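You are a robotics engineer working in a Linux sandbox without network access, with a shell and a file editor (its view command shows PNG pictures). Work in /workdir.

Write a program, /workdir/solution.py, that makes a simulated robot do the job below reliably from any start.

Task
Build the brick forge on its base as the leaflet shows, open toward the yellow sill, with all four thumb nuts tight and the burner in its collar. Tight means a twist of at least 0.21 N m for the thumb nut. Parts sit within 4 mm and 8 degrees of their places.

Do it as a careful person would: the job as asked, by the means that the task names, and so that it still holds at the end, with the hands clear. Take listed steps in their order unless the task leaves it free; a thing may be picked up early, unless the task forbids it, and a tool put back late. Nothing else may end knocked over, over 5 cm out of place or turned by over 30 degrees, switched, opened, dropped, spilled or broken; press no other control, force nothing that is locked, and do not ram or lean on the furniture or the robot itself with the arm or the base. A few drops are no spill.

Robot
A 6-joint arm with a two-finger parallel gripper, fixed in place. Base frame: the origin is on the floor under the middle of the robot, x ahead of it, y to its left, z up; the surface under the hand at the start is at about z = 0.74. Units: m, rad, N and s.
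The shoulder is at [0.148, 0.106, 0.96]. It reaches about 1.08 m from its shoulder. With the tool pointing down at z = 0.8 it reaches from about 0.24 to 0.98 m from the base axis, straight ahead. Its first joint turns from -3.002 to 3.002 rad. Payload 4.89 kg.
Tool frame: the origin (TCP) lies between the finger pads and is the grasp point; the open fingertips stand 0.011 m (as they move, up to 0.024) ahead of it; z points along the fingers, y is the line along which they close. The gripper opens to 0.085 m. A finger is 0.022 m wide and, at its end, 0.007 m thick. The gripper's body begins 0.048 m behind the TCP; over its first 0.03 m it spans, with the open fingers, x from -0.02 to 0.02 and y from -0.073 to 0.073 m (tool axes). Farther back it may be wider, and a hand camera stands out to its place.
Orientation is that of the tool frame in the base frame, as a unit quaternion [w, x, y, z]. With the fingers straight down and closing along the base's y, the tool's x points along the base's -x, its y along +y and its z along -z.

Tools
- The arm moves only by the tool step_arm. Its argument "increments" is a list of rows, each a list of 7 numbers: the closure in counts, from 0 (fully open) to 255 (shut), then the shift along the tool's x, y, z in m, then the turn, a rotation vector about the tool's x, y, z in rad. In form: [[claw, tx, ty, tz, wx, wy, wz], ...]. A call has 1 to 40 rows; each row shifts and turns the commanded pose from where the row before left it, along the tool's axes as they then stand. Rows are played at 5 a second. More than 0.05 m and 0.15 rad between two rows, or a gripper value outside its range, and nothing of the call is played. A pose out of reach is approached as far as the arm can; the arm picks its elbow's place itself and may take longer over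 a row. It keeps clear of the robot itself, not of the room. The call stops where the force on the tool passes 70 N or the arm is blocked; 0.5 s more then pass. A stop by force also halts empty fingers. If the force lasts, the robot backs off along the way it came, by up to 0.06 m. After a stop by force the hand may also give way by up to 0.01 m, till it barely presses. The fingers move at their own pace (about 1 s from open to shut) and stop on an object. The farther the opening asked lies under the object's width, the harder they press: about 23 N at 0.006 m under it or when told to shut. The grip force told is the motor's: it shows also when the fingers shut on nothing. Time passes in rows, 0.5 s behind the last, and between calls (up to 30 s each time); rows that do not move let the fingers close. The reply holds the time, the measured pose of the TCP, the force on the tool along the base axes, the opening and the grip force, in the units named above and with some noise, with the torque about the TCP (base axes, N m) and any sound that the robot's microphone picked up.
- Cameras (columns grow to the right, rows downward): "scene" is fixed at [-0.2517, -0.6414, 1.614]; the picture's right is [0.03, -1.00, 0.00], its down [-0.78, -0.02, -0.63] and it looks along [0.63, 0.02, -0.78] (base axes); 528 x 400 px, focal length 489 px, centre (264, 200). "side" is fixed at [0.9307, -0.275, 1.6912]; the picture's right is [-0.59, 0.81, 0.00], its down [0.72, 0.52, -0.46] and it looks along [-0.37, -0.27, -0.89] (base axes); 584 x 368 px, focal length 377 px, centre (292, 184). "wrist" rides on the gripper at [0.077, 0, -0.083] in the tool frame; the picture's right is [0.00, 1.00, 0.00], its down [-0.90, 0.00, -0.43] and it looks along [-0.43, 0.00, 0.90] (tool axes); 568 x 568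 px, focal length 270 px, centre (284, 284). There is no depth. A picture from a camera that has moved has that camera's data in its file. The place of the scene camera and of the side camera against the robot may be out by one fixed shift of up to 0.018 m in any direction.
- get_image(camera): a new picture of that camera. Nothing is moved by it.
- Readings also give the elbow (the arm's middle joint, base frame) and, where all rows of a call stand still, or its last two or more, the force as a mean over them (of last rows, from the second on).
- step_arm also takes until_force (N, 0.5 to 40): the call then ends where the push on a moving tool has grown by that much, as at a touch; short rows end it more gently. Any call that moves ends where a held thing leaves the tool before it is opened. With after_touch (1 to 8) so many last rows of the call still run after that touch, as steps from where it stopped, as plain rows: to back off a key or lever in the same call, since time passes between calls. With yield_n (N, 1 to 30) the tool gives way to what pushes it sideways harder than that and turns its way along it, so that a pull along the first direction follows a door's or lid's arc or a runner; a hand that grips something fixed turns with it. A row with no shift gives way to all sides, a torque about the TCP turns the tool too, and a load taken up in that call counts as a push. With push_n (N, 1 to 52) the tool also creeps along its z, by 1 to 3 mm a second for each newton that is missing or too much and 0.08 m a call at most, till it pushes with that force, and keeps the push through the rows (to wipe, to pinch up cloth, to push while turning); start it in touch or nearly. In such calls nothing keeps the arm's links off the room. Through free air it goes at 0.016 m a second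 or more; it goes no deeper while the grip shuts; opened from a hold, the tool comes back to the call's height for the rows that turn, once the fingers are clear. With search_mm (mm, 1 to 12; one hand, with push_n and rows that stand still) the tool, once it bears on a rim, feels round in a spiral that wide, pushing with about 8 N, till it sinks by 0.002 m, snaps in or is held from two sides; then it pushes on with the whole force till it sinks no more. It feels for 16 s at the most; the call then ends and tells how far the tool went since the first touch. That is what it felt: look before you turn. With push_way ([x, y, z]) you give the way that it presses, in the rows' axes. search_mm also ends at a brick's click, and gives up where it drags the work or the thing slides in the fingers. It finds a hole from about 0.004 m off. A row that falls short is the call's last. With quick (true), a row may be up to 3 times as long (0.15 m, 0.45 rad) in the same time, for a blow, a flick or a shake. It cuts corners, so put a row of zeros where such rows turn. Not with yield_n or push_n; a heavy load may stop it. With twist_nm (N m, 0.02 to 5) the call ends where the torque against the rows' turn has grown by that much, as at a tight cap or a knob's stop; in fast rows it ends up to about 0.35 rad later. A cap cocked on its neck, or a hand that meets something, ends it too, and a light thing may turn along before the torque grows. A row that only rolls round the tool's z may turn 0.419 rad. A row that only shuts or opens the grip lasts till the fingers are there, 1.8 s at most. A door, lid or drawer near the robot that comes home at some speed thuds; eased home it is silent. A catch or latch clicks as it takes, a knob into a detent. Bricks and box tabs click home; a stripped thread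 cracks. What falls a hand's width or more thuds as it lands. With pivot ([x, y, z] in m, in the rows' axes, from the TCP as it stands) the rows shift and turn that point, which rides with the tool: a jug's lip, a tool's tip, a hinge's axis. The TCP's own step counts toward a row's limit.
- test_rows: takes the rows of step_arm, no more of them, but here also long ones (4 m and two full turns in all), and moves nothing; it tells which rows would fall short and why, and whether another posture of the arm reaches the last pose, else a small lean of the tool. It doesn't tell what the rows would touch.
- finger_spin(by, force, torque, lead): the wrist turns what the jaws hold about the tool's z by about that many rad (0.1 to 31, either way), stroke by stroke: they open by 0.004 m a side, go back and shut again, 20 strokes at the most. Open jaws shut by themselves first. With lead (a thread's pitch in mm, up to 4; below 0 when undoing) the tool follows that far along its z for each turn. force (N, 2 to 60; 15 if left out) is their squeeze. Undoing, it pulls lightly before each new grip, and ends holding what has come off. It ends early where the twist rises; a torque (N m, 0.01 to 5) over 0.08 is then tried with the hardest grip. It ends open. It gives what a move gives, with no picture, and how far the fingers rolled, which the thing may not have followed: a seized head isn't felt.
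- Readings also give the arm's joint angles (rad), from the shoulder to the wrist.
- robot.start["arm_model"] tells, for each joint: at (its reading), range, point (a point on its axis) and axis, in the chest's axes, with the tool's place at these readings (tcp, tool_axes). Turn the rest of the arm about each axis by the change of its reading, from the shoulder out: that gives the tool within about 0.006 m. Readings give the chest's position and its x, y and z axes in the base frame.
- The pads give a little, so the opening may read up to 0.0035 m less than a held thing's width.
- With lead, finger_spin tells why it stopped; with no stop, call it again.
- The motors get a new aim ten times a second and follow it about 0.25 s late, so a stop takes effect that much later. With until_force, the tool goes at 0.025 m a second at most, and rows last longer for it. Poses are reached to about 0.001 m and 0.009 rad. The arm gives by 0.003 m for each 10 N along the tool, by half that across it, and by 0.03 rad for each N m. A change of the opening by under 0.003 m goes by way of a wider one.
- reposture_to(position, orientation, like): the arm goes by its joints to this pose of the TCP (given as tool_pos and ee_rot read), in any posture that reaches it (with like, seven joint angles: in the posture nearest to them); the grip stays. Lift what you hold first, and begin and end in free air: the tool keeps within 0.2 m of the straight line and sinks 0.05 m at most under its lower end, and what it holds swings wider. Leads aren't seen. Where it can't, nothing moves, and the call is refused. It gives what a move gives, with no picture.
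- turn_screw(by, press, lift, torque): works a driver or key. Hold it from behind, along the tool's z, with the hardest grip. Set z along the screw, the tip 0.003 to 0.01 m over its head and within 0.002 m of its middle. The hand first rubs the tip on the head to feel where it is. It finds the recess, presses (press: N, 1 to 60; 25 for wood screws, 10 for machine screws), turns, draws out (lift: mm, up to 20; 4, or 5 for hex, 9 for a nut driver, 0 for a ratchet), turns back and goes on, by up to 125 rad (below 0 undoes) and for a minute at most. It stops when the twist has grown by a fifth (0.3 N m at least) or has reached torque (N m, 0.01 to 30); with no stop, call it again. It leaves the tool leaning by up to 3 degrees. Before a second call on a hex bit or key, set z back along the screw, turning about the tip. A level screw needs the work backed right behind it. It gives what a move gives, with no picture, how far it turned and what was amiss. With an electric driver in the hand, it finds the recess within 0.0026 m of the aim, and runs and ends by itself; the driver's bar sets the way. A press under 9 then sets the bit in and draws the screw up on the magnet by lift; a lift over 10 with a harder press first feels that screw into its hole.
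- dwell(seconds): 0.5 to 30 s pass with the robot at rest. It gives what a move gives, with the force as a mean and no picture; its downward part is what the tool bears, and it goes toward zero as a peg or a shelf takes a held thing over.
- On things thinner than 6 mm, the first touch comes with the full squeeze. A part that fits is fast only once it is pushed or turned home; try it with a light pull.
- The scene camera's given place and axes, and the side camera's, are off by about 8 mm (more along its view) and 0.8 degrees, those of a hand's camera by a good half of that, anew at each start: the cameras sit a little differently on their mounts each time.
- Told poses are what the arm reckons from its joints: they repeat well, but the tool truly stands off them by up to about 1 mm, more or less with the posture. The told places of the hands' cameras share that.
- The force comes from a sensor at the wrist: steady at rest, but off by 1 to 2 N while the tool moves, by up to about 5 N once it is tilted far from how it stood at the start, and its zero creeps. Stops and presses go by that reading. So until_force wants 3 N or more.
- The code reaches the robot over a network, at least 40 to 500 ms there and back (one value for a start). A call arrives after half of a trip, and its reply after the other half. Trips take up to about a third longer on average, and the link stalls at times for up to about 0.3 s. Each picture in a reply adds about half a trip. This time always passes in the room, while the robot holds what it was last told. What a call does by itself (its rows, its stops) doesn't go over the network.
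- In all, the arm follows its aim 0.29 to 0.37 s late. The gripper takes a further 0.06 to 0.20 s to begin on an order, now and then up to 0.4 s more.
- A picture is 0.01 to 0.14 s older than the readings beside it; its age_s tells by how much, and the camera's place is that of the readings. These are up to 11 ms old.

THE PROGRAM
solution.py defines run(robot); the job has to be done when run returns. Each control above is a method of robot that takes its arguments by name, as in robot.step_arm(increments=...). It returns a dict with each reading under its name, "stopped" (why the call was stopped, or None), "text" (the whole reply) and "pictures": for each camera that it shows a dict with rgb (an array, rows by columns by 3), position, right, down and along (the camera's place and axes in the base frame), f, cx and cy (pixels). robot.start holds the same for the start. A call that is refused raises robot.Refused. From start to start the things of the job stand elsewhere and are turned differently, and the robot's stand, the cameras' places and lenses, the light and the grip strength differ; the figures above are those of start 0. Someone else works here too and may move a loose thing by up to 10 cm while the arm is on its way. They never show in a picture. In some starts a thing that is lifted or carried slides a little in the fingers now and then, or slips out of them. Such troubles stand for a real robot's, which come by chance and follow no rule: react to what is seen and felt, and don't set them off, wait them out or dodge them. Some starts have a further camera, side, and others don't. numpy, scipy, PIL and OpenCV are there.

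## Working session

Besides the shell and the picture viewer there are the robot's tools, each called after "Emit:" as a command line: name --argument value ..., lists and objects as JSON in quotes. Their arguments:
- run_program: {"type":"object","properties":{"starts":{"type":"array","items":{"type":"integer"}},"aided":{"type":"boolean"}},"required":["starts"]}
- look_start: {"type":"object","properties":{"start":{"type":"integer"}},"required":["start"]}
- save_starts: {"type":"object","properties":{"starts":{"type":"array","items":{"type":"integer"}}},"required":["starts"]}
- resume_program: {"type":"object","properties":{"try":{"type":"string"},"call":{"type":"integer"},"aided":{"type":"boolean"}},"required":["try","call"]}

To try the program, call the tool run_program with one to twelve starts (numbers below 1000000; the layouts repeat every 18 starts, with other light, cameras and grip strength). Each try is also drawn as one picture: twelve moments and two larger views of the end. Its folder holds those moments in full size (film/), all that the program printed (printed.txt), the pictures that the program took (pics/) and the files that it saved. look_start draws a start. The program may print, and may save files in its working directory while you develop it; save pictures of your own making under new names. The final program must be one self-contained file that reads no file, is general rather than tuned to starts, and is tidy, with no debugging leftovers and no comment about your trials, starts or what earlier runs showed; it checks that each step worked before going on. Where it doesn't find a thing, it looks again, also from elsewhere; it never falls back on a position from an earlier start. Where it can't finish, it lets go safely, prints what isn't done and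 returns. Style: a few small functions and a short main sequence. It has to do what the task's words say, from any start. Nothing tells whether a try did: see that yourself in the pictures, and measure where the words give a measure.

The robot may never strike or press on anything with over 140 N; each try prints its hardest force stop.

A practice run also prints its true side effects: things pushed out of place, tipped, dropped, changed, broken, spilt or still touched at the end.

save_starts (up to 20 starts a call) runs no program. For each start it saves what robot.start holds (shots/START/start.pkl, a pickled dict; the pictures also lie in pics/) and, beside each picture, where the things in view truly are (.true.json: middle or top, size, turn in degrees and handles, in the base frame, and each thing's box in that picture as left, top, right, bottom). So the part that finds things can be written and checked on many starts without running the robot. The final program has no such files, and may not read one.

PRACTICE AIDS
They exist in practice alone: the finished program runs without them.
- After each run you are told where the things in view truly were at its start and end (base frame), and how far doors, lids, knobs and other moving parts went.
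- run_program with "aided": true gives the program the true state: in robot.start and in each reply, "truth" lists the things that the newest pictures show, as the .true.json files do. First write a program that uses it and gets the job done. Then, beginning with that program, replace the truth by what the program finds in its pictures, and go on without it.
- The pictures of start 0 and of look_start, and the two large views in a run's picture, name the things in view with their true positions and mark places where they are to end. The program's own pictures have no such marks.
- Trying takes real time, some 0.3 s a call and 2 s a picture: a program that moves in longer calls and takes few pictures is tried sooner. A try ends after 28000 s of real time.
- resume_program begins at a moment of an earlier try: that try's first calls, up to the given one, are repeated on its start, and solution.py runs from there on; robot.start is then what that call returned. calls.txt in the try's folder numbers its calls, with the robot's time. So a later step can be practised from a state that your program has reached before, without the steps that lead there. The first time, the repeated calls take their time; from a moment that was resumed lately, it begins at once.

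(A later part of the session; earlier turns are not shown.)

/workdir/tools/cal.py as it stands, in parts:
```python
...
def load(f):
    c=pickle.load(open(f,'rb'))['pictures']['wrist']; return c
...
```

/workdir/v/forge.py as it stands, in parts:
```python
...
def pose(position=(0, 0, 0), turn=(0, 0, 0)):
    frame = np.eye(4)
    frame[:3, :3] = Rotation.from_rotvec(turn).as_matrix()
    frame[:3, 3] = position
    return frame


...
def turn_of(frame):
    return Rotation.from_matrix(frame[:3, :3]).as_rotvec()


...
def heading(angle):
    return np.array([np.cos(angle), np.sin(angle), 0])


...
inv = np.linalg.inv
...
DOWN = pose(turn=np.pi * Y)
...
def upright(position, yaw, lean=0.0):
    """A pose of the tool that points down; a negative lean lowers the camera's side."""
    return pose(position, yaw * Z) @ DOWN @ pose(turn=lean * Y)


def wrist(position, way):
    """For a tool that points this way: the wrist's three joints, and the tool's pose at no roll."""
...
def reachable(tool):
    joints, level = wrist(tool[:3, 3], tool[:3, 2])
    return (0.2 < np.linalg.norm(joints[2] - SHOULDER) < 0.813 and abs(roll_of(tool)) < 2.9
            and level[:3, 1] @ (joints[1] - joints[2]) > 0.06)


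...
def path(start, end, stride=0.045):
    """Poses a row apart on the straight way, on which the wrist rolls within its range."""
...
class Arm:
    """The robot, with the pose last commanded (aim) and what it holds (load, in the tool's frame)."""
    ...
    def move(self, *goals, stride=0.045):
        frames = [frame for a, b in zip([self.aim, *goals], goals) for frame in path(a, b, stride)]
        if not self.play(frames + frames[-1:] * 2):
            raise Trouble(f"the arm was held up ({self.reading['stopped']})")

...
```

```bash
cd /workdir && cat src/g_job.py
```

```text
# ---------------------------------------------------------------- handling the parts


def ring(radius, count):
    return [radius * heading(2 * np.pi * i / count - np.pi / 2) for i in range(count)]


def at_goal(frame, goal, distance=0.004, angle=0.1):
    return apart(frame, goal) < distance and np.linalg.norm(turn_of(inv(goal) @ frame)) < angle


def choose(bench, slot):
    """The next plan, and whether it fills the slot rather than laying a part aside."""
    if len(bench.built) < 9 and (option := bench.put_aside(bench.hemmed_in())):
        return option, False
    parts = [thing for thing in bench.loose if thing.kind == slot.kind]
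    if options := list(filter(None, (bench.filling(slot, part, bench.relief(part)) for part in parts))):
        return min(options, key=lambda option: option.cost), True
    busy = [part.frame for part in parts] + [bench.base.frame @ slot.places[0]]
    in_the_way = [thing for thing in bench.loose if any(0 < apart(thing.frame, frame) < 0.15 for frame in busy)]
    if parts and (option := bench.put_aside(parts, slot) or bench.put_aside(in_the_way)):
        return option, False
    raise Trouble("no grip on it was found" if parts else "it was not found")


def pick(arm, bench, option):
    """Has two close looks at a loose part, and takes it."""
    thing = option.thing
    watched = [other for other in bench.loose if apart(other.frame, thing.frame) < 0.15 and not thing.tried]
    thing.tried.append(option.grip)
    travel(arm, bench, raised(thing.frame @ option.grip, thing.frame[2, 3] + 0.13))
    arm.grip(option.opening)
    for _ in range(2):
        view = arm.look()
        if any(bench.gone(other, [view]) for other in watched):
            raise Trouble("something has been moved")
        seen = fit(thing, [view], [0.005, 0.005, 0.001, 0.01, 0.01, 0.05], bench.others(thing))
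        moved, thing.frame = not at_goal(seen.frame, thing.frame, 0.006, 0.25), seen.frame
        if moved or seen.support < 0.4:
            raise Trouble("it is not where it was")
        arm.move(above(thing.frame @ option.grip, 0.045))
    tool = thing.frame @ option.grip
    if not arm.feel(tool, 5, 0.004) and apart(arm.tool, tool) > 0.003:
        raise Trouble("the fingers met something")
    arm.grip(0)
    if abs(arm.opening - WIDTHS[thing.kind] + 0.001) > 0.004:
        arm.release(option.opening)
        raise Trouble("the grip missed")
    bench.loose.remove(thing)
    arm.load = Thing(thing.kind, inv(option.grip))
    arm.move(above(arm.aim, 0.045), stride=0.015)


def see_load(arm, bench):
    """Takes a picture and finds in it how the held thing now sits in the fingers."""
    view, kind = arm.look(), arm.load.kind
    slack = [0.004, 0.001, 0.004, 0.004, 0.15, 0.004] if kind in BRICKS else [0.003] * 3 + [0.1] * 3
    slips = [pose((x, 0, z), pitch * Y) for x, z, pitch in grid((0, -0.008, 0.008), (0, 0.007), (0, -0.2, 0.2))]
    fits = [fit(Thing(kind, arm.tool @ slip @ arm.load.frame), [view], slack, [bench.base], (14, 10, 7, 4, 3, 3))
            for slip in slips]
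    seen = max(fits, key=lambda thing: thing.support + 0.03 * (thing is fits[0]))
    if seen.support < 0.4:
        raise Trouble("it sits askew in the fingers")
    arm.load = Thing(kind, inv(arm.tool) @ seen.frame)
    return view


def lay_down(arm, bench, goal, opening):
    """Sets the held thing down on the bench."""
    travel(arm, bench, arm.holding(goal, 0.03))
    with contextlib.suppress(Trouble):
        see_load(arm, bench)
    arm.move(arm.holding(goal, 0.03))
    arm.feel(arm.holding(goal, -0.012), 5)
    arm.release(opening)


def free_hand(arm, bench):
    """Sets down whatever is held, on the clear part of the bench."""
    if arm.load:
        relief = bench.relief()
        travel(arm, bench, raised(upright(carry(bench.desk, np.array([-0.2, 0, 0.28])), bearing(bench.desk[:3, 0])), 0))
        shelves = bench.shelves(arm.held, pose(), relief)
        if option := plan(arm.held, shelves, relief, [Grip(0, inv(arm.load.frame))]):
            lay_down(arm, bench, option.goal, option.release)
        else:
            arm.feel(shifted(arm.aim, (BENCH - arm.aim[2, 3]) * Z), 5, 0.004)
            arm.release(arm.opening + 0.016)


def align(arm, bench, slot, place):
    """Holds the part just over its way in, by pictures that show both; gives its goal."""
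    for _ in range(4):
        view = see_load(arm, bench)
        if not bench.follow_base([view], [arm.held]) and not bench.built:
            raise Trouble("the base is not where it was")
        goal = bench.base.frame @ place
        if slot.kind == "burner":
            roof = next(part for part in bench.forge if part.kind == "roof")
            goal[:2, 3] = fit(roof, [view], [0.002, 0.002, 1e-5, 1e-5, 1e-5, 0.01], [arm.held]).frame[:2, 3]
        settled = at_goal(arm.held.frame, shifted(goal, (slot.depth + 0.008) * Z), 0.003, 0.05)
        arm.move(arm.holding(goal, slot.depth + 0.008))
        if settled:
            break
    return goal


def centre(arm):
    """Feels for the play that the held part has, and goes to the middle of it."""
    middle = arm.aim
    for way in arm.held.frame[:3, :2].T:
        walls = []
        for side in (1, -1):
            arm.play([shifted(middle, side * 0.0022 * way)] * 2)
            walls.append((arm.tool - middle)[:3, 3] @ way)
        middle = shifted(middle, np.mean(walls) * way)
    arm.move(middle)


def stand_straight(arm, goal):
    """Backs off a little, sets the part straight and in the middle of its play; gives its height over the goal."""
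    height = max(arm.held.frame[2, 3] - goal[2, 3], 0) + 0.002
    arm.move(arm.holding(goal, height))
    if arm.load.kind != "burner":
        centre(arm)
    return height


def slide_in(arm, bench, slot, goal):
    """Lets the part down over the rods or into the collar; tells whether it came to rest at its goal."""
    entered = arm.feel(arm.holding(goal, slot.depth - 0.012), 4)
    see_load(arm, bench)
    if not entered or not at_goal(arm.held.frame, shifted(goal, (slot.depth - 0.012) * Z), 0.004, 0.06):
        return False
    for _ in range(5):
        height = stand_straight(arm, goal)
        if not arm.feel(shifted(arm.aim, bench.base.frame[:3, :3] @ slot.snug - (height + 0.004) * Z), 5):
            see_load(arm, bench)
            if abs(arm.held.frame[2, 3] - goal[2, 3]) < 0.0035 and at_goal(arm.held.frame, goal, 0.005, 0.06):
                return True
            arm.wriggle()
        see_load(arm, bench)
    stand_straight(arm, goal)
    return False


def start_nut(arm, goal):
    """Sets the nut on its rod and gives it a first turn; tells whether it then holds against a pull."""
    arm.move(arm.holding(goal, 0.015))
    for force in (4, 6):
        arm.feel(shifted(arm.aim, (goal[2, 3] + 0.003 - arm.held.frame[2, 3]) * Z), force, 0.001)
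    axis, start = pose(arm.held.frame[:3, 3]), arm.aim
    turn = [axis @ pose(-(0.0008 + 0.0002 * angle) * Z, -angle * Z) @ inv(axis) @ start for angle in np.linspace(0, 1.5, 13)]
    if arm.play(turn, twist_nm=0.15) and not arm.feel(shifted(arm.aim, 0.004 * Z), 4, 0.001):
        return True
    arm.move(shifted(start, 0.001 * Z))
    return False


def mount(arm, bench, slot, option):
    """Carries the held part to its place, feels it in and lets go of it."""
    place = inv(bench.base.frame) @ option.goal
    travel(arm, bench, arm.holding(option.goal, slot.depth + 0.025))
    for offset in [0 * Z] + ring(0.0015, 6) + [0 * Z] + ring(0.003, 6):
        goal = shifted(align(arm, bench, slot, place), offset)
        arm.move(arm.holding(goal, slot.depth + 0.008))
        if start_nut(arm, goal) if slot.kind == "nut" else slide_in(arm, bench, slot, goal):
            return arm.release(option.release)
        if not arm.feel(shifted(arm.aim, (goal[2, 3] + slot.depth + 0.012 - arm.held.frame[2, 3]) * Z), 12, 0.004):
            arm.release(option.release)
            raise Trouble("it jammed")
    raise Trouble("it would not go in")


def built_in(bench, slot, views):
    """The part that these pictures show in its place, if there is one; a nut need only be on its rod."""
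    goal = bench.base.frame @ slot.places[0]
    others = [other for other in bench.others() if apart(other.frame, goal) > 0.001]
    starts = [shifted(goal, lift * Z) for lift in ((0, 0.004, 0.008) if slot.kind == "nut" else [0])]
    seen = recognise(slot.kind, starts, views, others, [0.003] * 3 + [0.03] * 3)
    if seen.support > 0.35 and any(at_goal(seen.frame, start, 0.005, 0.12) for start in starts):
        return seen


def attempt(step, arm, bench, slot):
    """What the step gives; after a trouble the hand backs off and nothing is given."""
    try:
        return step(arm, bench, slot)
    except Trouble as trouble:
        print(f"{slot.kind}: {trouble}")
        with contextlib.suppress(Trouble):
            arm.feel(raised(above(arm.aim, 0.04), 0), 15, 0.004)


def try_part(arm, bench, slot):
    """Takes a part to the slot, or one step nearer to that; tells whether it is then seen in its place."""
    search(arm, bench, slot.kind)
    option, direct = choose(bench, slot)
    pick(arm, bench, option)
    if not direct:
        return lay_down(arm, bench, option.goal, option.release)
    mount(arm, bench, slot, option)
    views = [arm.look()]
    bench.follow_base(views, [Thing(slot.kind, option.goal)])
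    return built_in(bench, slot, views)


def take_stock(arm, bench, slot):
    """Frees the hand and looks at what has become of things; tells whether the slot is filled."""
    spots = [arm.tool[:3, 3]]
    if arm.load:
        free_hand(arm, bench)
        spots.append(arm.tool[:3, 3])
    views = [view for spot in spots for view in look_round(arm, bench, spot)]
    if built_in(bench, slot, views):
        return True
    bench.find_parts(views)
    return False


def build_in(arm, bench, slot):
    """Gets a part into this slot, whatever comes between."""
    for _ in range(14):
        if attempt(try_part, arm, bench, slot) or attempt(take_stock, arm, bench, slot):
            bench.built[slot] = Thing(slot.kind, slot.places[0])
            return
    raise Trouble(f"the {slot.kind} could not be built in")


def spin_down(arm, bench, slot):
    """Spins a nut down its rod; tells whether it came up tight and is seen to sit on the roof."""
    goal = bench.base.frame @ slot.places[0]
    tool = grip_at("nut", goal[:3, 3] + 0.0055 * Z, bearing(goal[:3, 3]))
    travel(arm, bench, above(tool, 0.045))
    arm.grip(0.046)
    if seen := built_in(bench, slot, [arm.look()]):
        tool = shifted(tool, (seen.frame - goal)[:3, 3])
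        arm.move(above(tool, 0.02))
        arm.feel(tool, 5, 0.004)
        tight = arm.spin()
        arm.release(0.046)
        seen = built_in(bench, slot, [arm.look()])
        return tight and seen and seen.frame[2, 3] < goal[2, 3] + 0.003


def tighten(arm, bench, slot):
    """Gets a nut tight, and puts it on anew if it has left its rod."""
    for _ in range(4):
        if attempt(spin_down, arm, bench, slot):
            return
        if not built_in(bench, slot, look_round(arm, bench, arm.tool[:3, 3])):
            del bench.built[slot]
            build_in(arm, bench, slot)
    raise Trouble("a nut could not be tightened")


def run(robot):
    arm, bench = Arm(robot), None
    try:
        bench = survey(arm)
        for slot in WALLS + [ROOF] + NUTS:
            build_in(arm, bench, slot)
        for slot in 2 * NUTS:
            tighten(arm, bench, slot)
        build_in(arm, bench, BURNER)
        print("The forge is built.")
    except (Trouble, robot.Refused) as trouble:
        left = [slot.kind for slot in SLOTS if not bench or slot not in bench.built]
        print(f"Stopped: {trouble}.  Not built in: {', '.join(left)}.")
    with contextlib.suppress(Trouble, robot.Refused):
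        free_hand(arm, bench)
        arm.move(raised(arm.aim, 1.12))
```

```bash
cd /workdir && cat tools/debug.py tools/brief.sh tools/build.sh tools/off.py tools/layouts.py tools/upset.py tools/nospin.py tools/mkresume.py; ls runs | tail -40; du -sh runs; df -h /workdir | tail -1
```

```text
# ================= development only
import pickle, time, traceback
from PIL import Image
np.set_printoptions(precision=1,suppress=True,linewidth=200)
G=globals(); D=dict(n=0,arm=None,bench=None,truth=[],views=[])
SKIP_SPIN=False
def setup(robot): pass
KIND={'forge base':'base','forge roof':'roof','gas burner':'burner','thumb nut':'nut'}
def dv(a,b): return f"{np.round((a[:3,3]-b[:3,3])*1000,1)}{np.round(np.degrees(turn_of(a@inv(b))),1)}".replace('  ',' ').replace('[ ','[')
def now(): return f"{D['arm'].reading['time']:.0f}s#{D['n']}"
def true_near(t):
    c=t.frame@np.array([0,{'base':-.01}.get(t.kind,0),{'base':.052,'roof':.015}.get(t.kind,0),1])
    m=[x for x in D['truth'] if KIND.get(x['name'],x['name'].split()[0])==t.kind and np.linalg.norm(x['centre']-c[:3])<.03]
    return f" err{np.round((c[:3]-m[0]['centre'])*1000,1)} tilt {np.degrees(tilt(t.frame)):.0f}/{m[0]['tilt']}" if m else ''
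def overlay(view,things,name):
    im=view.rgb.copy()
    for t in things:
        p,_=edges(t.kind,carry(inv(t.frame),view.eye)); p=carry(t.frame,p); p=p[view.shows(p,things)]
        if len(p):
            for u,v in view.project(p): cv2.circle(im,(int(u*16),int(v*16)),8,(0,255,255),-1,cv2.LINE_AA,4)
    Image.fromarray(im).save(name+'.jpg',quality=88)
class Spy:
    def __init__(s,r): s.r=r; s.start=r.start; s.Refused=r.Refused
    def __getattr__(s,k):
        def f(**kw):
            D['n']+=1; out=getattr(s.r,k)(**kw)
            if k=='get_image': D['truth']=out.get('truth',[])
            snd=[l for l in out['text'].split('\n') if l.startswith(('sound','heard'))]
            if k=='finger_spin': print('    spin',kw['torque'],now(),out['tool_pos'],out['fingers rolled'],out['stopped'],snd)
            elif snd or out['stopped'] and not ('until_force' in kw and 'touch' in out['stopped']+'touch'): print('    !!',now(),out['stopped'],snd,out['tool_pos'],out['wrist_force'])
            return out
        return f
def spy(name,after,owner=None):
    old=getattr(owner,name) if owner else G[name]
    def new(*a,**k):
        try: r=old(*a,**k)
        except Trouble as e:
            if not getattr(e,'told',0): e.told=1; print('  TROUBLE in',name,now(),e); snap()
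            raise
        after(r,*a,**k); return r
    setattr(owner,name,new) if owner else G.__setitem__(name,new)
def snap():
    a,b=D['arm'],D['bench']
    if b and D['views']: overlay(D['views'][-1],b.others()+([a.held] if a.load else []),f"t{D['n']}")
def on_look(v,arm):
    D['views'].append(v); del D['views'][:-3]
    pickle.dump(dict(rgb=cv2.imencode('.png',v.rgb)[1],f=v.f,told=v.told,tool=v.tool,opening=v.opening,mount=arm.camera.mount,wood=arm.camera.wood,truth=D['truth'],load=arm.load and (arm.load.kind,arm.load.frame),things=D['bench'] and [(t.kind,t.frame) for t in D['bench'].others()]),open(f"v{D['n']}.pkl",'wb'))
spy('look',on_look,Arm)
def on_survey(b,arm): D['bench']=b; print('survey',now(),'missing',b.missing(),'base',round(b.base.support,2),true_near(b.base),arm.camera.mount[:3,3]*1000)
spy('survey',on_survey)
lean=lambda T:round(np.degrees(np.pi-tilt(T)))
spy('choose',lambda r,b,s:print(len(b.built),s.kind,now(),'direct' if r[1] else 'ASIDE '+r[0].thing.kind,np.round(r[0].thing.frame[:3,3]*1000),f'cost {r[0].cost:.1f} lean {lean(r[0].thing.frame@r[0].grip)},{lean(r[0].goal@r[0].grip)} open {r[0].opening*1000:.0f},{r[0].release*1000:.0f}'))
spy('pick',lambda r,a,b,o:print('  picked',now(),a.opening,a.reading['gripper_force']))
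old_see=see_load
def see_load(arm,bench):
    before=arm.load.frame; v=old_see(arm,bench); s=fit(arm.held,[v],[1e-5]*6,[bench.base],(3,)).support
    print('   load',now(),dv(arm.load.frame,before),f'{s:.2f} z {arm.held.frame[2,3]*1000:.1f}',true_near(arm.held)); return v
spy('see_load',lambda *a:0)
old_follow=Bench.follow_base
def follow(self,views,way=()):
    before=self.base.frame; ok=old_follow(self,views,way); print('   base',ok,dv(self.base.frame,before),f'{self.base.support:.2f}',true_near(self.base)); return ok
Bench.follow_base=follow
spy('wriggle',lambda r,a:print('   wriggle',now(),a.tool[2,3]),Arm)
spy('feel',lambda r,a,g,f,*k:(not r) and print('   touch',now(),f,dv(a.tool,g).split(']')[0]+']'),Arm)
spy('slide_in',lambda r,a,b,s,g:print('  slide_in',r,dv(a.held.frame,g)))
spy('start_nut',lambda r,a,g:print('  start_nut',r,dv(a.held.frame,g)))
spy('built_in',lambda r,b,s,v:print('  built_in',r and f'{dv(r.frame,b.base.frame@s.places[0])} {r.support:.2f} {true_near(r)}'))
spy('gone',lambda r,b,t,v:r and print('  gone',t.kind,np.round(t.frame[:3,3]*1000)),Bench)
spy('discover',lambda r,*a,**k:D['bench'] and print('  found',*[f'{t.kind}{np.round(t.frame[:3,3]*1000)} {t.support:.2f} {true_near(t)}' for t in r]))
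for n in ('mount','lay_down','tighten','spin_down','align','free_hand','look_round','build_in'): spy(n,lambda *a:0)
old_init=Arm.__init__
def init(self,robot): old_init(self,robot); D['arm']=self
Arm.__init__=init
old_run=run
def run(robot):
    setup(robot)
    if SKIP_SPIN: G['tighten']=lambda *a:0
    t0=time.time()
    try: old_run(Spy(robot))
    except Exception: traceback.print_exc(file=__import__('sys').stdout)
    print('real',round(time.time()-t0),'cpu',round(time.process_time()),'began',time.strftime('%H:%M',time.gmtime(t0)))
#!/bin/bash
# brief.sh run [width]: the log without routine lines
cut -c1-${2:-170} /workdir/runs/$1/printed.txt | grep -v -e '^   load' -e '^   base' -e '^   touch' -e '^  found$' -e 'built_in None' -e '^  picked' -e 'slide_in True' -e '^  built_in \[' -e '^[a-z]*: ' -e 'start_nut True'
#!/bin/bash
cd /workdir; cat src/[a-z]_*.py > solution.py; for f in "$@"; do cat tools/$f.py >> solution.py; done; python3 -m py_compile solution.py && wc -l solution.py; rm -rf __pycache__
import sys,os,pickle,time; sys.path.insert(0,'/workdir/tools')
import glob
src=''.join(open(f).read() for f in sorted(glob.glob('/workdir/src/[a-z]_*.py')))
exec(compile(src,'/workdir/v/forge.py','exec')); open('/workdir/v/forge.py','w').write(src)
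from truth import truth
from mont import mont
np.set_printoptions(precision=4,suppress=True,linewidth=170)
NAMES=['first']+['sur%d'%i for i in range(6)]+['cal%d'%i for i in range(4)]
def mkview(f,cam):
    r=pickle.load(open(f,'rb')); p,q,w=r['pose']; T=pose(p); T[:3,:3]=Rotation.from_quat([*q[1:],q[0]]).as_matrix()
    return View(r['pictures']['wrist'],T,w,cam)
def views_of(s):
    cam=Camera(); V=[mkview(f'/workdir/runs/{"006" if s<9 else "007"}_start{s}/{n}.pkl',cam) for n in NAMES]
    f=f'/workdir/v/cam{s}.pkl'
    if not os.path.exists(f): cam.wood,cam.mount=wood_colour(V),camera_mount(V); pickle.dump((cam.mount,cam.wood),open(f,'wb'))
    cam.mount,cam.wood=pickle.load(open(f,'rb')); return V
KIND={'forge base':'base','forge roof':'roof','gas burner':'burner','thumb nut':'nut'}
def true_thing(t):
    k=KIND.get(t['name'],t['name'].split()[0]); F=pose(t['centre'],np.radians(t['yaw']+180*(k=='short'))*Z)
    if k=='base': F=F@pose((0,.01,-.052))
    if k=='roof': F=F@pose((0,0,-.015))
    th=Thing(k,F); th.tilt=t['tilt']; return th
def true_things(s): return [true_thing(t) for t in truth(s)]
def draw(view,things,scale=2,others=()):
    im=cv2.resize(np.clip(view.rgb*(125/np.median(view.rgb[:300,:,0])),0,255).astype('uint8'),None,fx=scale,fy=scale,interpolation=cv2.INTER_CUBIC)
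    for t in things:
        p,_=edges(t.kind,carry(inv(t.frame),view.eye)); p=carry(t.frame,p); p=p[view.shows(p,[t,*others])]
        for u,v in (view.project(p)+.5)*scale-.5: cv2.circle(im,(int(u*16),int(v*16)),12,(0,255,255),-1,cv2.LINE_AA,4)
    return im
def loadv(run,n):
    d=pickle.load(open(f'/workdir/runs/{run}/v{n}.pkl','rb')); cam=Camera(); cam.mount,cam.wood=d['mount'],d['wood']; T=d['told']
    v=View(dict(rgb=cv2.imdecode(d['rgb'],1),f=d['f'],cx=284,cy=284,position=T[:3,3],right=T[:3,0],down=T[:3,1],along=T[:3,2]),d['tool'],d['opening'],cam)
    v.d=d; v.n=n; v.things=[Thing(k,f) for k,f in d['things'] or []]; return v
def viewnums(run): return sorted(int(os.path.basename(f)[1:-4]) for f in glob.glob(f'/workdir/runs/{run}/v*.pkl'))
def bench_of(v):
    b=Bench(v.things[0],v.things[-1]); n=0
    while n<15 and 1+n<len(v.things)-1 and apart(v.things[1+n].frame,b.base.frame@SLOTS[n].places[0])<1e-5: n+=1
    b.built={s:Thing(s.kind,s.places[0]) for s in SLOTS[:n]}; b.loose=v.things[1+n:-1]; return b

LAYOUTS={0: [[0.523, -0.643], [0.363, -0.915], [0.211, -0.636]], 1: [[0.447, -0.667], [0.328, -0.95], [0.103, -1.017]], 2: [[0.463, -0.698], [0.293, -0.915], [0.062, -0.955]], 3: [[0.62, -0.065], [0.751, -0.36], [0.458, -0.232]], 4: [[0.42, -0.555], [0.293, -0.844], [0.01, -0.649]], 5: [[0.472, -0.484], [0.363, -0.774], [0.261, -0.729]], 6: [[0.505, -0.588], [0.377, -0.88], [0.367, -0.688]], 7: [[0.547, -0.619], [0.399, -0.88], [0.228, -0.875]], 8: [[0.638, -0.005], [0.754, -0.29], [0.44, -0.326]], 9: [[0.473, -0.611], [0.336, -0.855], [0.121, -0.912]], 10: [[0.503, -0.579], [0.363, -0.844], [0.174, -0.895]], 11: [[0.677, -0.114], [0.754, -0.39], [0.65, -0.283]], 12: [[0.478, -0.643], [0.363, -0.915], [0.236, -0.901]], 13: [[0.444, -0.643], [0.293, -0.915], [0.22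, -0.605]], 14: [[0.485, -0.557], [0.328, -0.809], [0.081, -0.842]], 15: [[0.377, -0.596], [0.257, -0.88], [0.114, -0.876]], 16: [[0.451, -0.542], [0.328, -0.809], [0.276, -0.482]], 17: [[0.639, -0.056], [0.754, -0.34], [0.462, -0.433]]}
def layout(robot):
    P=np.array([t['centre'][:2] for t in robot.start['truth']])
    return min(LAYOUTS,key=lambda s:sum(np.linalg.norm(P-p,axis=1).min() for p in LAYOUTS[s]))
def setup(robot):
    n=layout(robot); print('layout',n); G['SKIP_SPIN']=n not in (0,1)
    if n==4:
        old_survey=survey
        def new(arm):
            b=old_survey(arm); keep=attitudes
            for att in (np.pi/2,np.pi):
                G['attitudes']=lambda t:[pose(turn=att*X)]
                t=max((t for t in b.loose if t.kind=='nut'),key=lambda t:tilt(t.frame)); o=b.put_aside([t]); print('UPSET nut',att)
                pick(arm,b,o); lay_down(arm,b,o.goal,o.release); take_stock(arm,b,SLOTS[0])
            G['attitudes']=keep
            for kind in ('long','plain'):
                t=next(t for t in b.loose if t.kind==kind); o=b.put_aside([t]); print('UPSET',kind); pick(arm,b,o)
                R=b.relief(); T=min((T for T in (arm.holding(g,.05) for g in b.shelves(t,pose(turn=1.3*X),R)) if reachable(T) and not R.cramp(wrist_points(T)) and not R.cramp(carry(T,hand_points(.06)))),key=lambda T:abs(roll_of(T)))
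                travel(arm,b,T); arm.release(.06); take_stock(arm,b,SLOTS[0])
            return b
        G['survey']=new
    if n in (5,10):
        old_mount=mount; todo={5:{1:1,6:.7,11:1,14:.5},10:{0:.8,4:1,9:.5,10:.6,12:.8}}[n]
        def drop(arm,bench,slot,option):
            share=todo.pop(SLOTS.index(slot),None)
            if share is None: return old_mount(arm,bench,slot,option)
            P=path(raised(arm.aim,.97),raised(arm.holding(option.goal),.97),.01); arm.move(P[0],shifted(P[int(share*(len(P)-1))],np.array([.012,.012,0])))
            print('UPSET drop',slot.kind); arm.load=None; arm.grip(.06); raise Trouble('dropped')
        G['mount']=drop
SKIP_SPIN=True
# usage: mkresume.py rundir view nbuilt [loaded] -> tools/state.py (bench state as literals for resume_program)
import sys,pickle,numpy as np
d=pickle.load(open(f'{sys.argv[1]}/v{sys.argv[2]}.pkl','rb')); n=int(sys.argv[3])
L=lambda a:np.round(np.asarray(a,float),6).tolist()
things=[(k,L(f)) for k,f in d['things']]
open('/workdir/tools/state.py','w').write(f'''
def restore(robot):
    arm=Arm(robot); arm.camera.mount=np.array({L(d['mount'])}); arm.camera.wood=np.array({L(d['wood'])},'f4')
    arm.claw=int(round(255*(1-min(arm.opening,OPEN)/OPEN)))
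    things=[Thing(k,np.array(f)) for k,f in {things}]
    bench=Bench(things[0],things[-1]); bench.built={{s:Thing(s.kind,s.places[0]) for s in SLOTS[:{n}]}}; bench.loose=things[1+{n}:-1]
    load={d['load'] and (d['load'][0],L(d['load'][1]))}
    if load: arm.load=Thing(load[0],np.array(load[1])); arm.claw=255
    D['bench']=bench
    return arm,bench
''')
print([k for k,_ in things],d['load'] and d['load'][0])
006_start8
007_start10
007_start11
007_start12
007_start13
007_start14
007_start15
007_start16
007_start17
007_start9
008_start8
009_start8
010_start8
011_start8
012_start8
013_start3
013_start5
014_start3
015_start5
016_start5
017_start18
017_start19
017_start20
017_start21
018_start19
019_start19
020_start18
021_start18
022_start22
022_start23
022_start24
022_start26
022_start28
022_start29
022_start30
022_start32
022_start35
022_start36
022_start37
022_start38
2.9G	runs
/dev/vda        252G  4.6G   77G   6% /
```

View /workdir/start0/pics/000_scene.png

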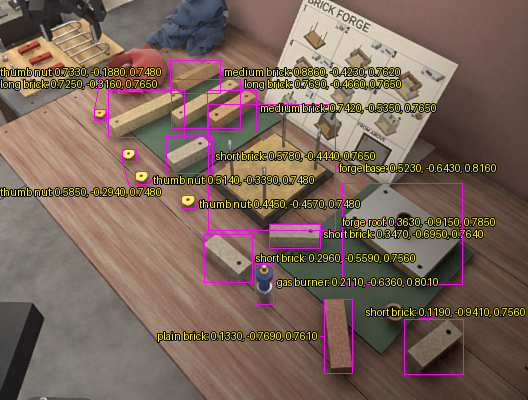

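```bash
cd /workdir && tools/brief.sh 022_start22 200 | head -40; echo ------; grep -n -i -e 'forearm' -e 'blocked' -e 'held up' runs/022_start*/printed.txt | cut -c1-220 | awk -F: '{c[$1]++; if (c[$1]<=4) print}'
```

```text
layout 4
survey 35s#22 missing [] base 0.83  err[ 0.6 -1.5 -0.2] tilt 0/0 [-1.8 -0.3 -1.9]
UPSET nut 1.5707963267948966
    !! 82s#32 stopped in row 21: the arm was blocked (forearm on something outside); the commanded pose is now the measured one [] [-0.0795, -0.5727, 0.9354] [-1.9, -0.8, -0.4]
  TROUBLE in lay_down 88s#32 the arm was held up (stopped in row 21: the arm was blocked (forearm on something outside); the commanded pose is now the measured one)
Stopped: the arm was held up (stopped in row 21: the arm was blocked (forearm on something outside); the commanded pose is now the measured one).  Not built in: long, short, short, medium, medium, pla
Traceback (most recent call last):
  File "solution.py", line 1304, in run
    try: old_run(Spy(robot))
         ~~~~~~~^^^^^^^^^^^^
  File "solution.py", line 1222, in run
    free_hand(arm, bench)
    ~~~~~~~~~^^^^^^^^^^^^
  File "solution.py", line 1261, in new
    try: r=old(*a,**k)
           ~~~^^^^^^^^
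  File "solution.py", line 1032, in free_hand
    relief = bench.relief()
             ^^^^^^^^^^^^
AttributeError: 'NoneType' object has no attribute 'relief'
real 289 cpu 47 began 21:48
------
runs/022_start22/printed.txt:5:    !! 82s#32 stopped in row 21: the arm was blocked (forearm on something outside); the commanded pose is now the measured one [] [-0.0795, -0.5727, 0.9354] [-1.9, -0.8, -0.4]
runs/022_start22/printed.txt:6:  TROUBLE in lay_down 88s#32 the arm was held up (stopped in row 21: the arm was blocked (forearm on something outside); the commanded pose is now the measured one)
runs/022_start22/printed.txt:7:Stopped: the arm was held up (stopped in row 21: the arm was blocked (forearm on something outside); the commanded pose is now the measured one).  Not built in: long, short, short, medium, 
runs/022_start23/printed.txt:318:  TROUBLE in lay_down 1348s#683 the arm was held up (None)
runs/022_start23/printed.txt:319:nut: the arm was held up (None)
runs/022_start28/printed.txt:198:  TROUBLE in lay_down 946s#447 the arm was held up (None)
runs/022_start28/printed.txt:199:medium: the arm was held up (None)
runs/022_start28/printed.txt:201:  TROUBLE in look_round 948s#449 the arm was held up (None)
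runs/022_start28/printed.txt:202:medium: the arm was held up (None)
runs/022_start29/printed.txt:327:    !! 1465s#710 stopped in row 25: the arm was blocked; the commanded pose is now the measured one [] [0.3836, -0.5236, 0.9507] [-0.7, 3.9, -0.1]
runs/022_start29/printed.txt:328:  TROUBLE in pick 1480s#710 the arm was held up (stopped in row 25: the arm was blocked; the commanded pose is now the measured one)
runs/022_start29/printed.txt:329:nut: the arm was held up (stopped in row 25: the arm was blocked; the commanded pose is now the measured one)
runs/022_start30/printed.txt:151:  TROUBLE in start_nut 670s#367 the arm was held up (None)
runs/022_start30/printed.txt:152:nut: the arm was held up (None)
runs/022_start30/printed.txt:170:  TROUBLE in start_nut 746s#407 the arm was held up (None)
runs/022_start30/printed.txt:171:nut: the arm was held up (None)
```

```bash
cd /workdir && ls runs/022_start22 | grep -v -e '^v' -e '^t[0-9]' ; head -c 1500 runs/022_start22/calls.txt; echo; python3 -c "
import pickle;d=pickle.load(open('shots/4/start.pkl','rb'));print(d.keys());print(d['arm_model']);print(d['text'])"
```

```text
calls.txt
film
film.png
pics
printed.txt
solution.py
1 3.5 s step_arm
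2 3.7 s get_image
3 6.8 s step_arm
4 7.0 s get_image
5 9.9 s step_arm
6 10.1 s get_image
7 12.2 s step_arm
8 12.4 s get_image
9 15.3 s step_arm
10 15.5 s get_image
11 18.4 s step_arm
12 18.6 s get_image
13 20.9 s step_arm
14 21.1 s get_image
15 24.4 s step_arm
16 24.6 s get_image
17 26.5 s step_arm
18 26.7 s get_image
19 31.8 s step_arm
20 32.0 s get_image
21 35.3 s step_arm
22 35.5 s get_image
23 69.2 s step_arm
24 71.2 s step_arm
25 71.4 s get_image
26 73.2 s step_arm
27 73.4 s get_image
28 75.0 s step_arm
29 78.1 s step_arm
30 80.1 s step_arm
31 81.9 s step_arm
32 87.6 s step_arm

dict_keys(['stopped', 'text', 'time', 'tool_pos', 'ee_rot', 'wrist_force', 'torque', 'width', 'gripper_force', 'joint angles', 'elbow', 'chest position', 'chest axes', 'pictures', 'arm_model'])
{'at': [-0.79168, -0.08116, 0.0, 1.83207, 1.75109, 1.57237, -0.79133], 'range': [[-2.96706, 2.96706], [-1.65806, 1.95477], [0.0, 0.0], [0.03491, 2.86234], [-1.15192, 4.76475], [-2.96706, 2.96706], [-3.05433, 3.05433]], 'point': [[0.06, 0.0, 0.0], [0.1582, 0.097, 0.0], [0.1582, 0.097, 0.0], [0.0408, 0.0294, 0.4236], [0.3118, -0.245, 0.3533], [0.4021, -0.1557, 0.3533], [0.4723, -0.227, 0.2533]], 'axis': [[0.0, 0.0, 1.0], [0.7115, 0.7027, 0.0], [0.0, 0.0, 0.0], [0.7115, 0.7027, 0.0], [-0.7115, -0.7027, 0.0], [-0.7027, 0.7115, -0.0001], [-0.001, -0.0012, -1.0]], 'slides': [False, False, False, False, False, False, False], 'tcp': [0.4722, -0.2271, 0.1113], 'tool_axes': [[-1.0, 0.0003, 0.001], [0.0003, 1.0, -0.0012], [-0.001, -0.0012, -1.0]]}
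time: 0.0
tool_pos: [0.4722, -0.2271, 1.0715]
ee_rot: [-0.001, 0.0, 1.0, -0.001]
wrist_force: [0.0, 0.0, 0.0]
torque: [0.0, 0.0, 0.0]
width: 0.0851
gripper_force: 0.0
joint angles: [-0.792, -0.08, 0.0, 1.833, 1.751, 1.573, -0.791]
elbow: [0.0409, 0.0289, 1.3839]
chest position: [-0.0001, 0.0, 0.9601]
chest axes: [[1.0, -0.0002, 0.0], [0.0002, 1.0, 0.0], [0.0, 0.0, 1.0]]
```

```bash
cd /workdir && ls runs/022_start22/film; python3 - <<'E'
from PIL import Image
import glob
fs=sorted(glob.glob('runs/022_start22/film/*'))
for f in fs[-3:]: print(f, Image.open(f).size)
print(Image.open('runs/022_start22/film.png').size)
E
```

```text
00_0s.png
01_7s.png
02_12s.png
03_18s.png
04_24s.png
05_32s.png
06_32s.png
07_69s.png
08_75s.png
09_80s.png
10_88s.png
11_88s.png
runs/022_start22/film/09_80s.png (640, 400)
runs/022_start22/film/10_88s.png (640, 400)
runs/022_start22/film/11_88s.png (640, 400)
(1280, 1000)
```

View /workdir/runs/022_start22/film.png

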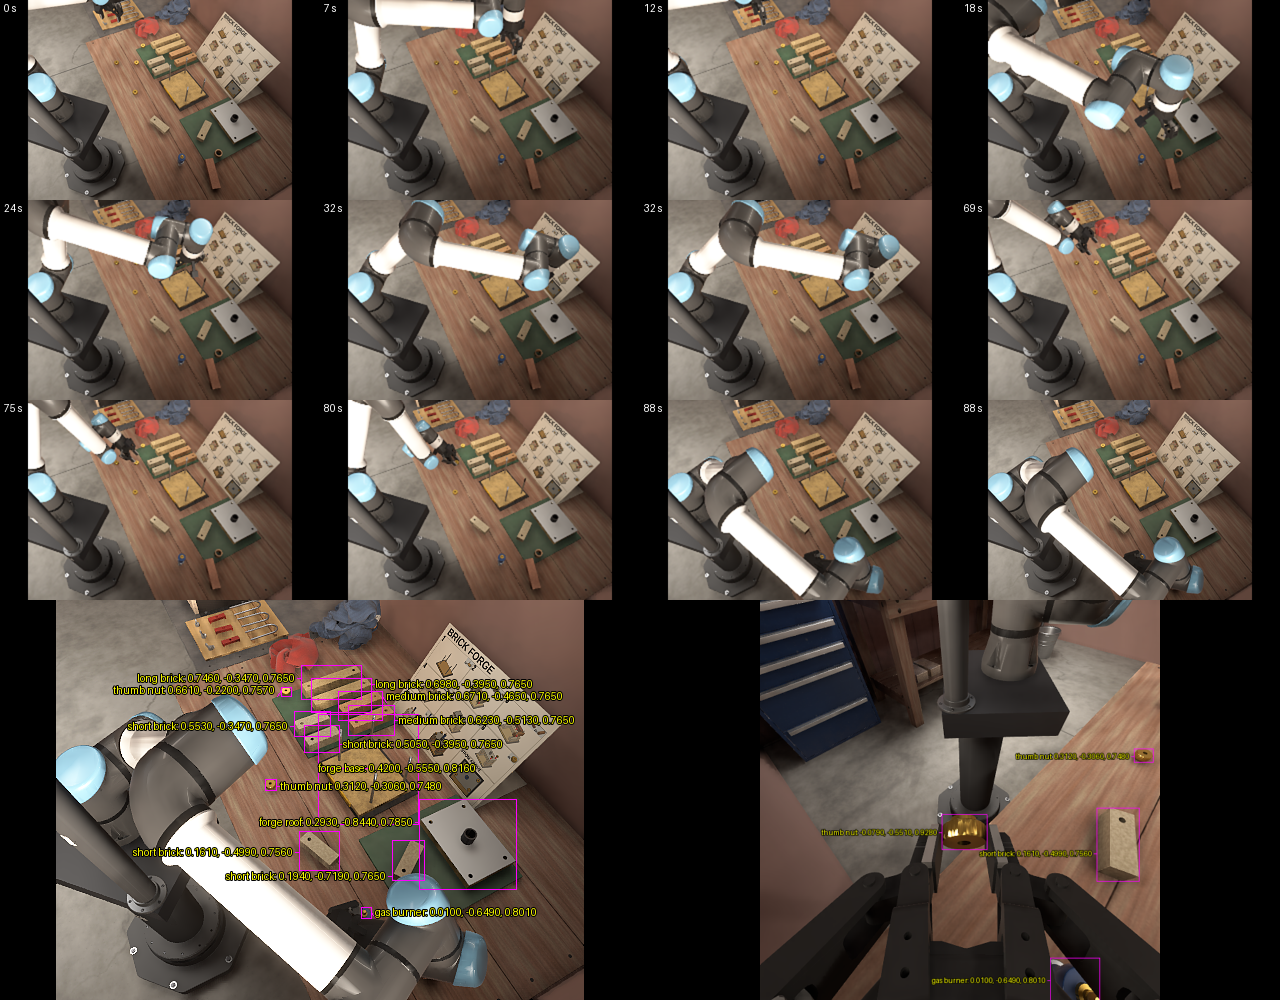

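```bash
cd /workdir && sed -n 186,215p runs/022_start28/printed.txt | cut -c1-200; echo ------; sed -n 310,325p runs/022_start23/printed.txt | cut -c1-200; echo -----; sed -n 318,333p runs/022_start29/printed.txt | cut -c1-200; echo ----;  sed -n 135,175p runs/022_start30/printed.txt | cut -c1-200; grep -rl test_rows runs/*/solution.py | head
```

```text
  found
4 medium 859s#411 ASIDE long [ 654. -555.  766.] cost 10.3 lean 7,0 open 52,52
  picked 884s#420 0.036 34.2
   load 889s#422 [-0.6 0.1 0.3][-0. -0.1 -0.2] 1.00 z 786.8  err[ 0.5  0.1 -0.2] tilt 0/180
   touch 896s#424 5 [-0.1 -0.5 10.6]
   base True [0.2 1. -0. ][-0. -0. -0.] 0.72  err[0.6 1.9 0.3] tilt 0/0
  built_in None
  found long[ 475. -178.  757.] 0.94  err[0.  1.3 1.1] tilt 1/180
4 medium 910s#432 ASIDE medium [ 510. -565.  800.] cost 16.6 lean 16,51 open 52,52
  picked 931s#441 0.032 33.7
   load 936s#443 [0.5 0.2 0.8][0.1 -0.2 0. ] 0.91 z 794.0  err[0.5 0.3 0. ] tilt 39/140
   touch 943s#445 5 [-0.5 -0.1 10.9]
  TROUBLE in lay_down 946s#447 the arm was held up (None)
medium: the arm was held up (None)
   touch 947s#448 15 [31.4 -0.8 -25.1]
  TROUBLE in look_round 948s#449 the arm was held up (None)
medium: the arm was held up (None)
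   touch 949s#450 15 [31.3  0. -25.1]
  TROUBLE in look_round 950s#451 the arm was held up (None)
medium: the arm was held up (None)
   touch 951s#452 15 [31.2 -0.1 -25. ]
  TROUBLE in look_round 952s#453 the arm was held up (None)
medium: the arm was held up (None)
   touch 953s#454 15 [31.2 -0.1 -25. ]
  TROUBLE in look_round 954s#455 the arm was held up (None)
medium: the arm was held up (None)
   touch 955s#456 15 [31.2 -0.1 -25. ]
  TROUBLE in look_round 956s#457 the arm was held up (None)
medium: the arm was held up (None)
   touch 958s#458 15 [31.2 -0.1 -25. ]
------
   base True [0.  0.1 -0. ][-0. -0. -0.] 0.74  err[-0.6 -0.4  0.3] tilt 0/0
   load 1319s#671 [-0.1 -0.1 0.3][0.4 -0. -0. ] 0.95 z 908.2  err[-0.5 -1.1  0.2] tilt 0/1
   base True [-0.1 -0.4 -0. ][-0. -0. -0.] 0.77  err[-0.7 -0.8  0.3] tilt 0/0
   touch 1327s#675 4 [-0.3 0.2 7.3]
   touch 1328s#676 6 [0. 0. 7.1]
  start_nut False [0.2 -0.6 11.4][0.4 -0.2 0.1]
  TROUBLE in mount 1339s#680 it would not go in
nut: it would not go in
  TROUBLE in lay_down 1348s#683 the arm was held up (None)
nut: the arm was held up (None)
11 nut 1351s#684 direct [ 659. -410.  758.] cost 0.5 lean 7,0 open 46,46
  picked 1370s#693 0.0295 36.0
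   load 1374s#695 [-0.9 -0.4 0.7][1.1 -3.5 -0.1] 0.96 z 925.9  err[-0.3 -0.1  0.9] tilt 4/6
   base True [0.  0.2 -0. ][-0. 0. 0.] 0.76  err[-0.7 -0.6  0.3] tilt 0/0
   load 1376s#697 [-0.7 0.2 0.6][0.3 -0.8 0. ] 0.92 z 908.5  err[-0.2 -0.8  0.5] tilt 1/3
   base True [0. -0.1 0. ][-0. -0.  0.1] 0.77  err[-0.7 -0.7  0.3] tilt 0/0
-----
  found nut[ 382. -346.  748.] 0.83  err[-0.3 -0.1  0.1] tilt 179/180
13 nut 1406s#688 ASIDE nut [ 382. -346.  748.] cost 49.6 lean 49,40 open 46,46
  picked 1436s#697 0.029 29.5
   load 1442s#699 [0.2 -0.5 -0.8][0.2 0.3 0.3] 0.79 z 785.9  err[-0.7  0.9 -0.1] tilt 90/91
   touch 1449s#701 5 [0.2 -0.6 11.4]
   base True [0.2 -0.4 0. ][-0. 0. 0.] 0.79  err[-1.1 -0.2 -0.6] tilt 0/0
  built_in None
  found nut[ 383. -508.  755.] 0.69  err[-0.3 -0.6 -0.1] tilt 85/90
13 nut 1465s#709 ASIDE nut [ 383. -508.  755.] cost 30.3 lean 35,50 open 46,46
    !! 1465s#710 stopped in row 25: the arm was blocked; the commanded pose is now the measured one [] [0.3836, -0.5236, 0.9507] [-0.7, 3.9, -0.1]
  TROUBLE in pick 1480s#710 the arm was held up (stopped in row 25: the arm was blocked; the commanded pose is now the measured one)
nut: the arm was held up (stopped in row 25: the arm was blocked; the commanded pose is now the measured one)
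   base True [-0. 0. 0.][-0.  0. -0.1] 0.76  err[-1.1 -0.2 -0.6] tilt 0/0
  built_in None
  found
13 nut 1500s#717 ASIDE nut [ 383. -508.  755.] cost 34.3 lean 25,60 open 46,46
----
   touch 622s#338 12 [0.  0. -14.8]
  TROUBLE in mount 626s#340 it jammed
nut: it jammed
   base True [0.4 -0.3 -0. ][0. -0.  0.2] 0.58  err[ 1.5 -0.4  0.2] tilt 0/0
  built_in None
  found nut[ 347. -984.  757.] 0.59  nut[ 761. -305.  751.] 0.50  err[ 3.1 -2.8 -1.7] tilt 50/50
10 nut 639s#347 direct [ 450. -481.  749.] cost 0.1 lean 2,0 open 46,46
  picked 656s#356 0.0299 43.1
   load 660s#358 [0.8 0.2 -0. ][1.6 4. 0. ] 0.91 z 925.2  err[ 1.3 -0.3  0.2] tilt 4/2
   base True [-0.5 0.6 -0. ][0.  0. -0.1] 0.81  err[1.  0.2 0.2] tilt 0/0
   load 662s#360 [0. -0.2 -0.9][-0.2 2.8 0.1] 0.90 z 914.5  err[ 0.9 -0.   0.5] tilt 2/1
   base True [-0.  0.2 -0. ][0. -0. -0.1] 0.82  err[1.  0.4 0.2] tilt 0/0
   load 664s#362 [0.2 -0. -0.6][0.3 1.8 0. ] 0.92 z 914.7  err[ 0.8 -0.1  0.7] tilt 2/1
   base True [-0.1 0.1 0. ][0. 0. 0.1] 0.84  err[0.9 0.5 0.2] tilt 0/0
   load 666s#364 [-1.  0.3 1.3][-0.7 0.1 0.1] 0.92 z 913.5  err[ 1.7 -1.2 -0.5] tilt 1/1
   base True [0. -0.1 0. ][0.  0. -0.1] 0.83  err[0.9 0.3 0.2] tilt 0/0
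  TROUBLE in start_nut 670s#367 the arm was held up (None)
nut: the arm was held up (None)
   touch 673s#368 15 [-0.3 1.2 -9.3]
   load 680s#371 [0.5 -0.5 -0.9][-0.6 0.2 -0. ] 0.95 z 779.8  err[ 1.  -0.5 -0.2] tilt 1/1
   touch 686s#373 5 [0.4 -0.3 11.3]
   base True [0.9 -0.9 -0. ][0. -0.  0.3] 0.43  err[ 1.8 -0.6  0.2] tilt 0/0
   base True [0.9 -0.5 0. ][-0.  0.  0.5] 0.73  err[ 2.6 -1.1  0.2] tilt 0/0
  built_in None
  found nut[ 609. -171.  748.] 0.87  err[ 1.8 -0.4  0.3] tilt 8/0
10 nut 713s#387 direct [ 509. -401.  748.] cost 0.1 lean 4,0 open 46,46
  picked 732s#396 0.0304 42.6
   load 735s#398 [0. 0.3 0.3][0.6 5. 0. ] 0.88 z 926.2  err[0.5 0.1 0.2] tilt 5/3
   base True [-1.3 0.7 -0. ][0.  0. -0.8] 0.72  err[ 1.4 -0.3  0.2] tilt 0/0
   load 737s#400 [-0.1 0. -0.8][0.3 2.1 -0. ] 0.93 z 914.0  err[ 1.4 -0.6  0. ] tilt 2/1
   base True [-0.7 1.3 -0. ][-0.  0.  0.2] 0.82  err[0.7 0.9 0.2] tilt 0/0
   load 739s#402 [0.2 0. -0.5][-0.8 -0.  0.1] 0.86 z 914.6  err[ 0.6 -0.   0.6] tilt 1/2
   base True [0.1 -0.5 0. ][0.  0. -0.2] 0.86  err[0.8 0.4 0.2] tilt 0/0
   load 741s#404 [-0.3 -0.1 0.2][0.2 0.9 -0. ] 0.87 z 914.1  err[ 0.8 -0.4  0.1] tilt 1/0
   base True [0.9 -0.9 0. ][-0.  0.  0.1] 0.84  err[ 1.7 -0.5  0.2] tilt 0/0
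  TROUBLE in start_nut 746s#407 the arm was held up (None)
nut: the arm was held up (None)
   touch 749s#408 15 [0.9 -0.1 -9.5]
   load 754s#411 [-0.5 -0.2 0.5][-0.2 -0.1 0. ] 0.97 z 779.3  err[ 1.  -0.9 -0.7] tilt 0/0
   touch 761s#413 5 [-0.1 0.7 10.5]
   base True [-0.2 0.4 0. ][0. -0.  0.1] 0.45  err[ 1.4 -0.1  0.2] tilt 0/0
```

```bash
cd /workdir && cat > tools/exp_rows.py <<'E'

import pickle
def run(robot):
    arm=Arm(robot); rng=np.random.default_rng(1); out=[]
    home=upright((.45,-.3,1.05),-.6); arm.move(home)
    for i in range(900):
        r,a=rng.uniform(.25,.95),rng.uniform(-1.75,.6)
        lean=rng.uniform(0,1.3)
        T=pose(r*heading(a)+rng.uniform(.75,1.1)*Z,lean*heading(rng.uniform(0,6.283)))@DOWN@pose(turn=rng.uniform(-np.pi,np.pi)*Z)
        j,level=wrist(T[:3,3],T[:3,2])
        if not reachable(T): continue
        F=path(arm.aim,T)
        if len(F)>40: F=F[1::2][:-1]+[T]
        steps=[inv(p)@q for p,q in zip([arm.aim,*F],F)]
        rows=[[0,*s[:3,3].tolist(),*turn_of(s).tolist()] for s in steps]
        try: rep=robot.test_rows(increments=rows)
        except robot.Refused as e: rep={'text':'REFUSED '+str(e)}
        out.append((T,F,rep))
        if len(out)<3: print(rep)
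    pickle.dump((arm.aim,out),open('rows.pkl','wb')); print(len(out))
E
tools/build.sh exp_rows
```

```text
1243 solution.py
```

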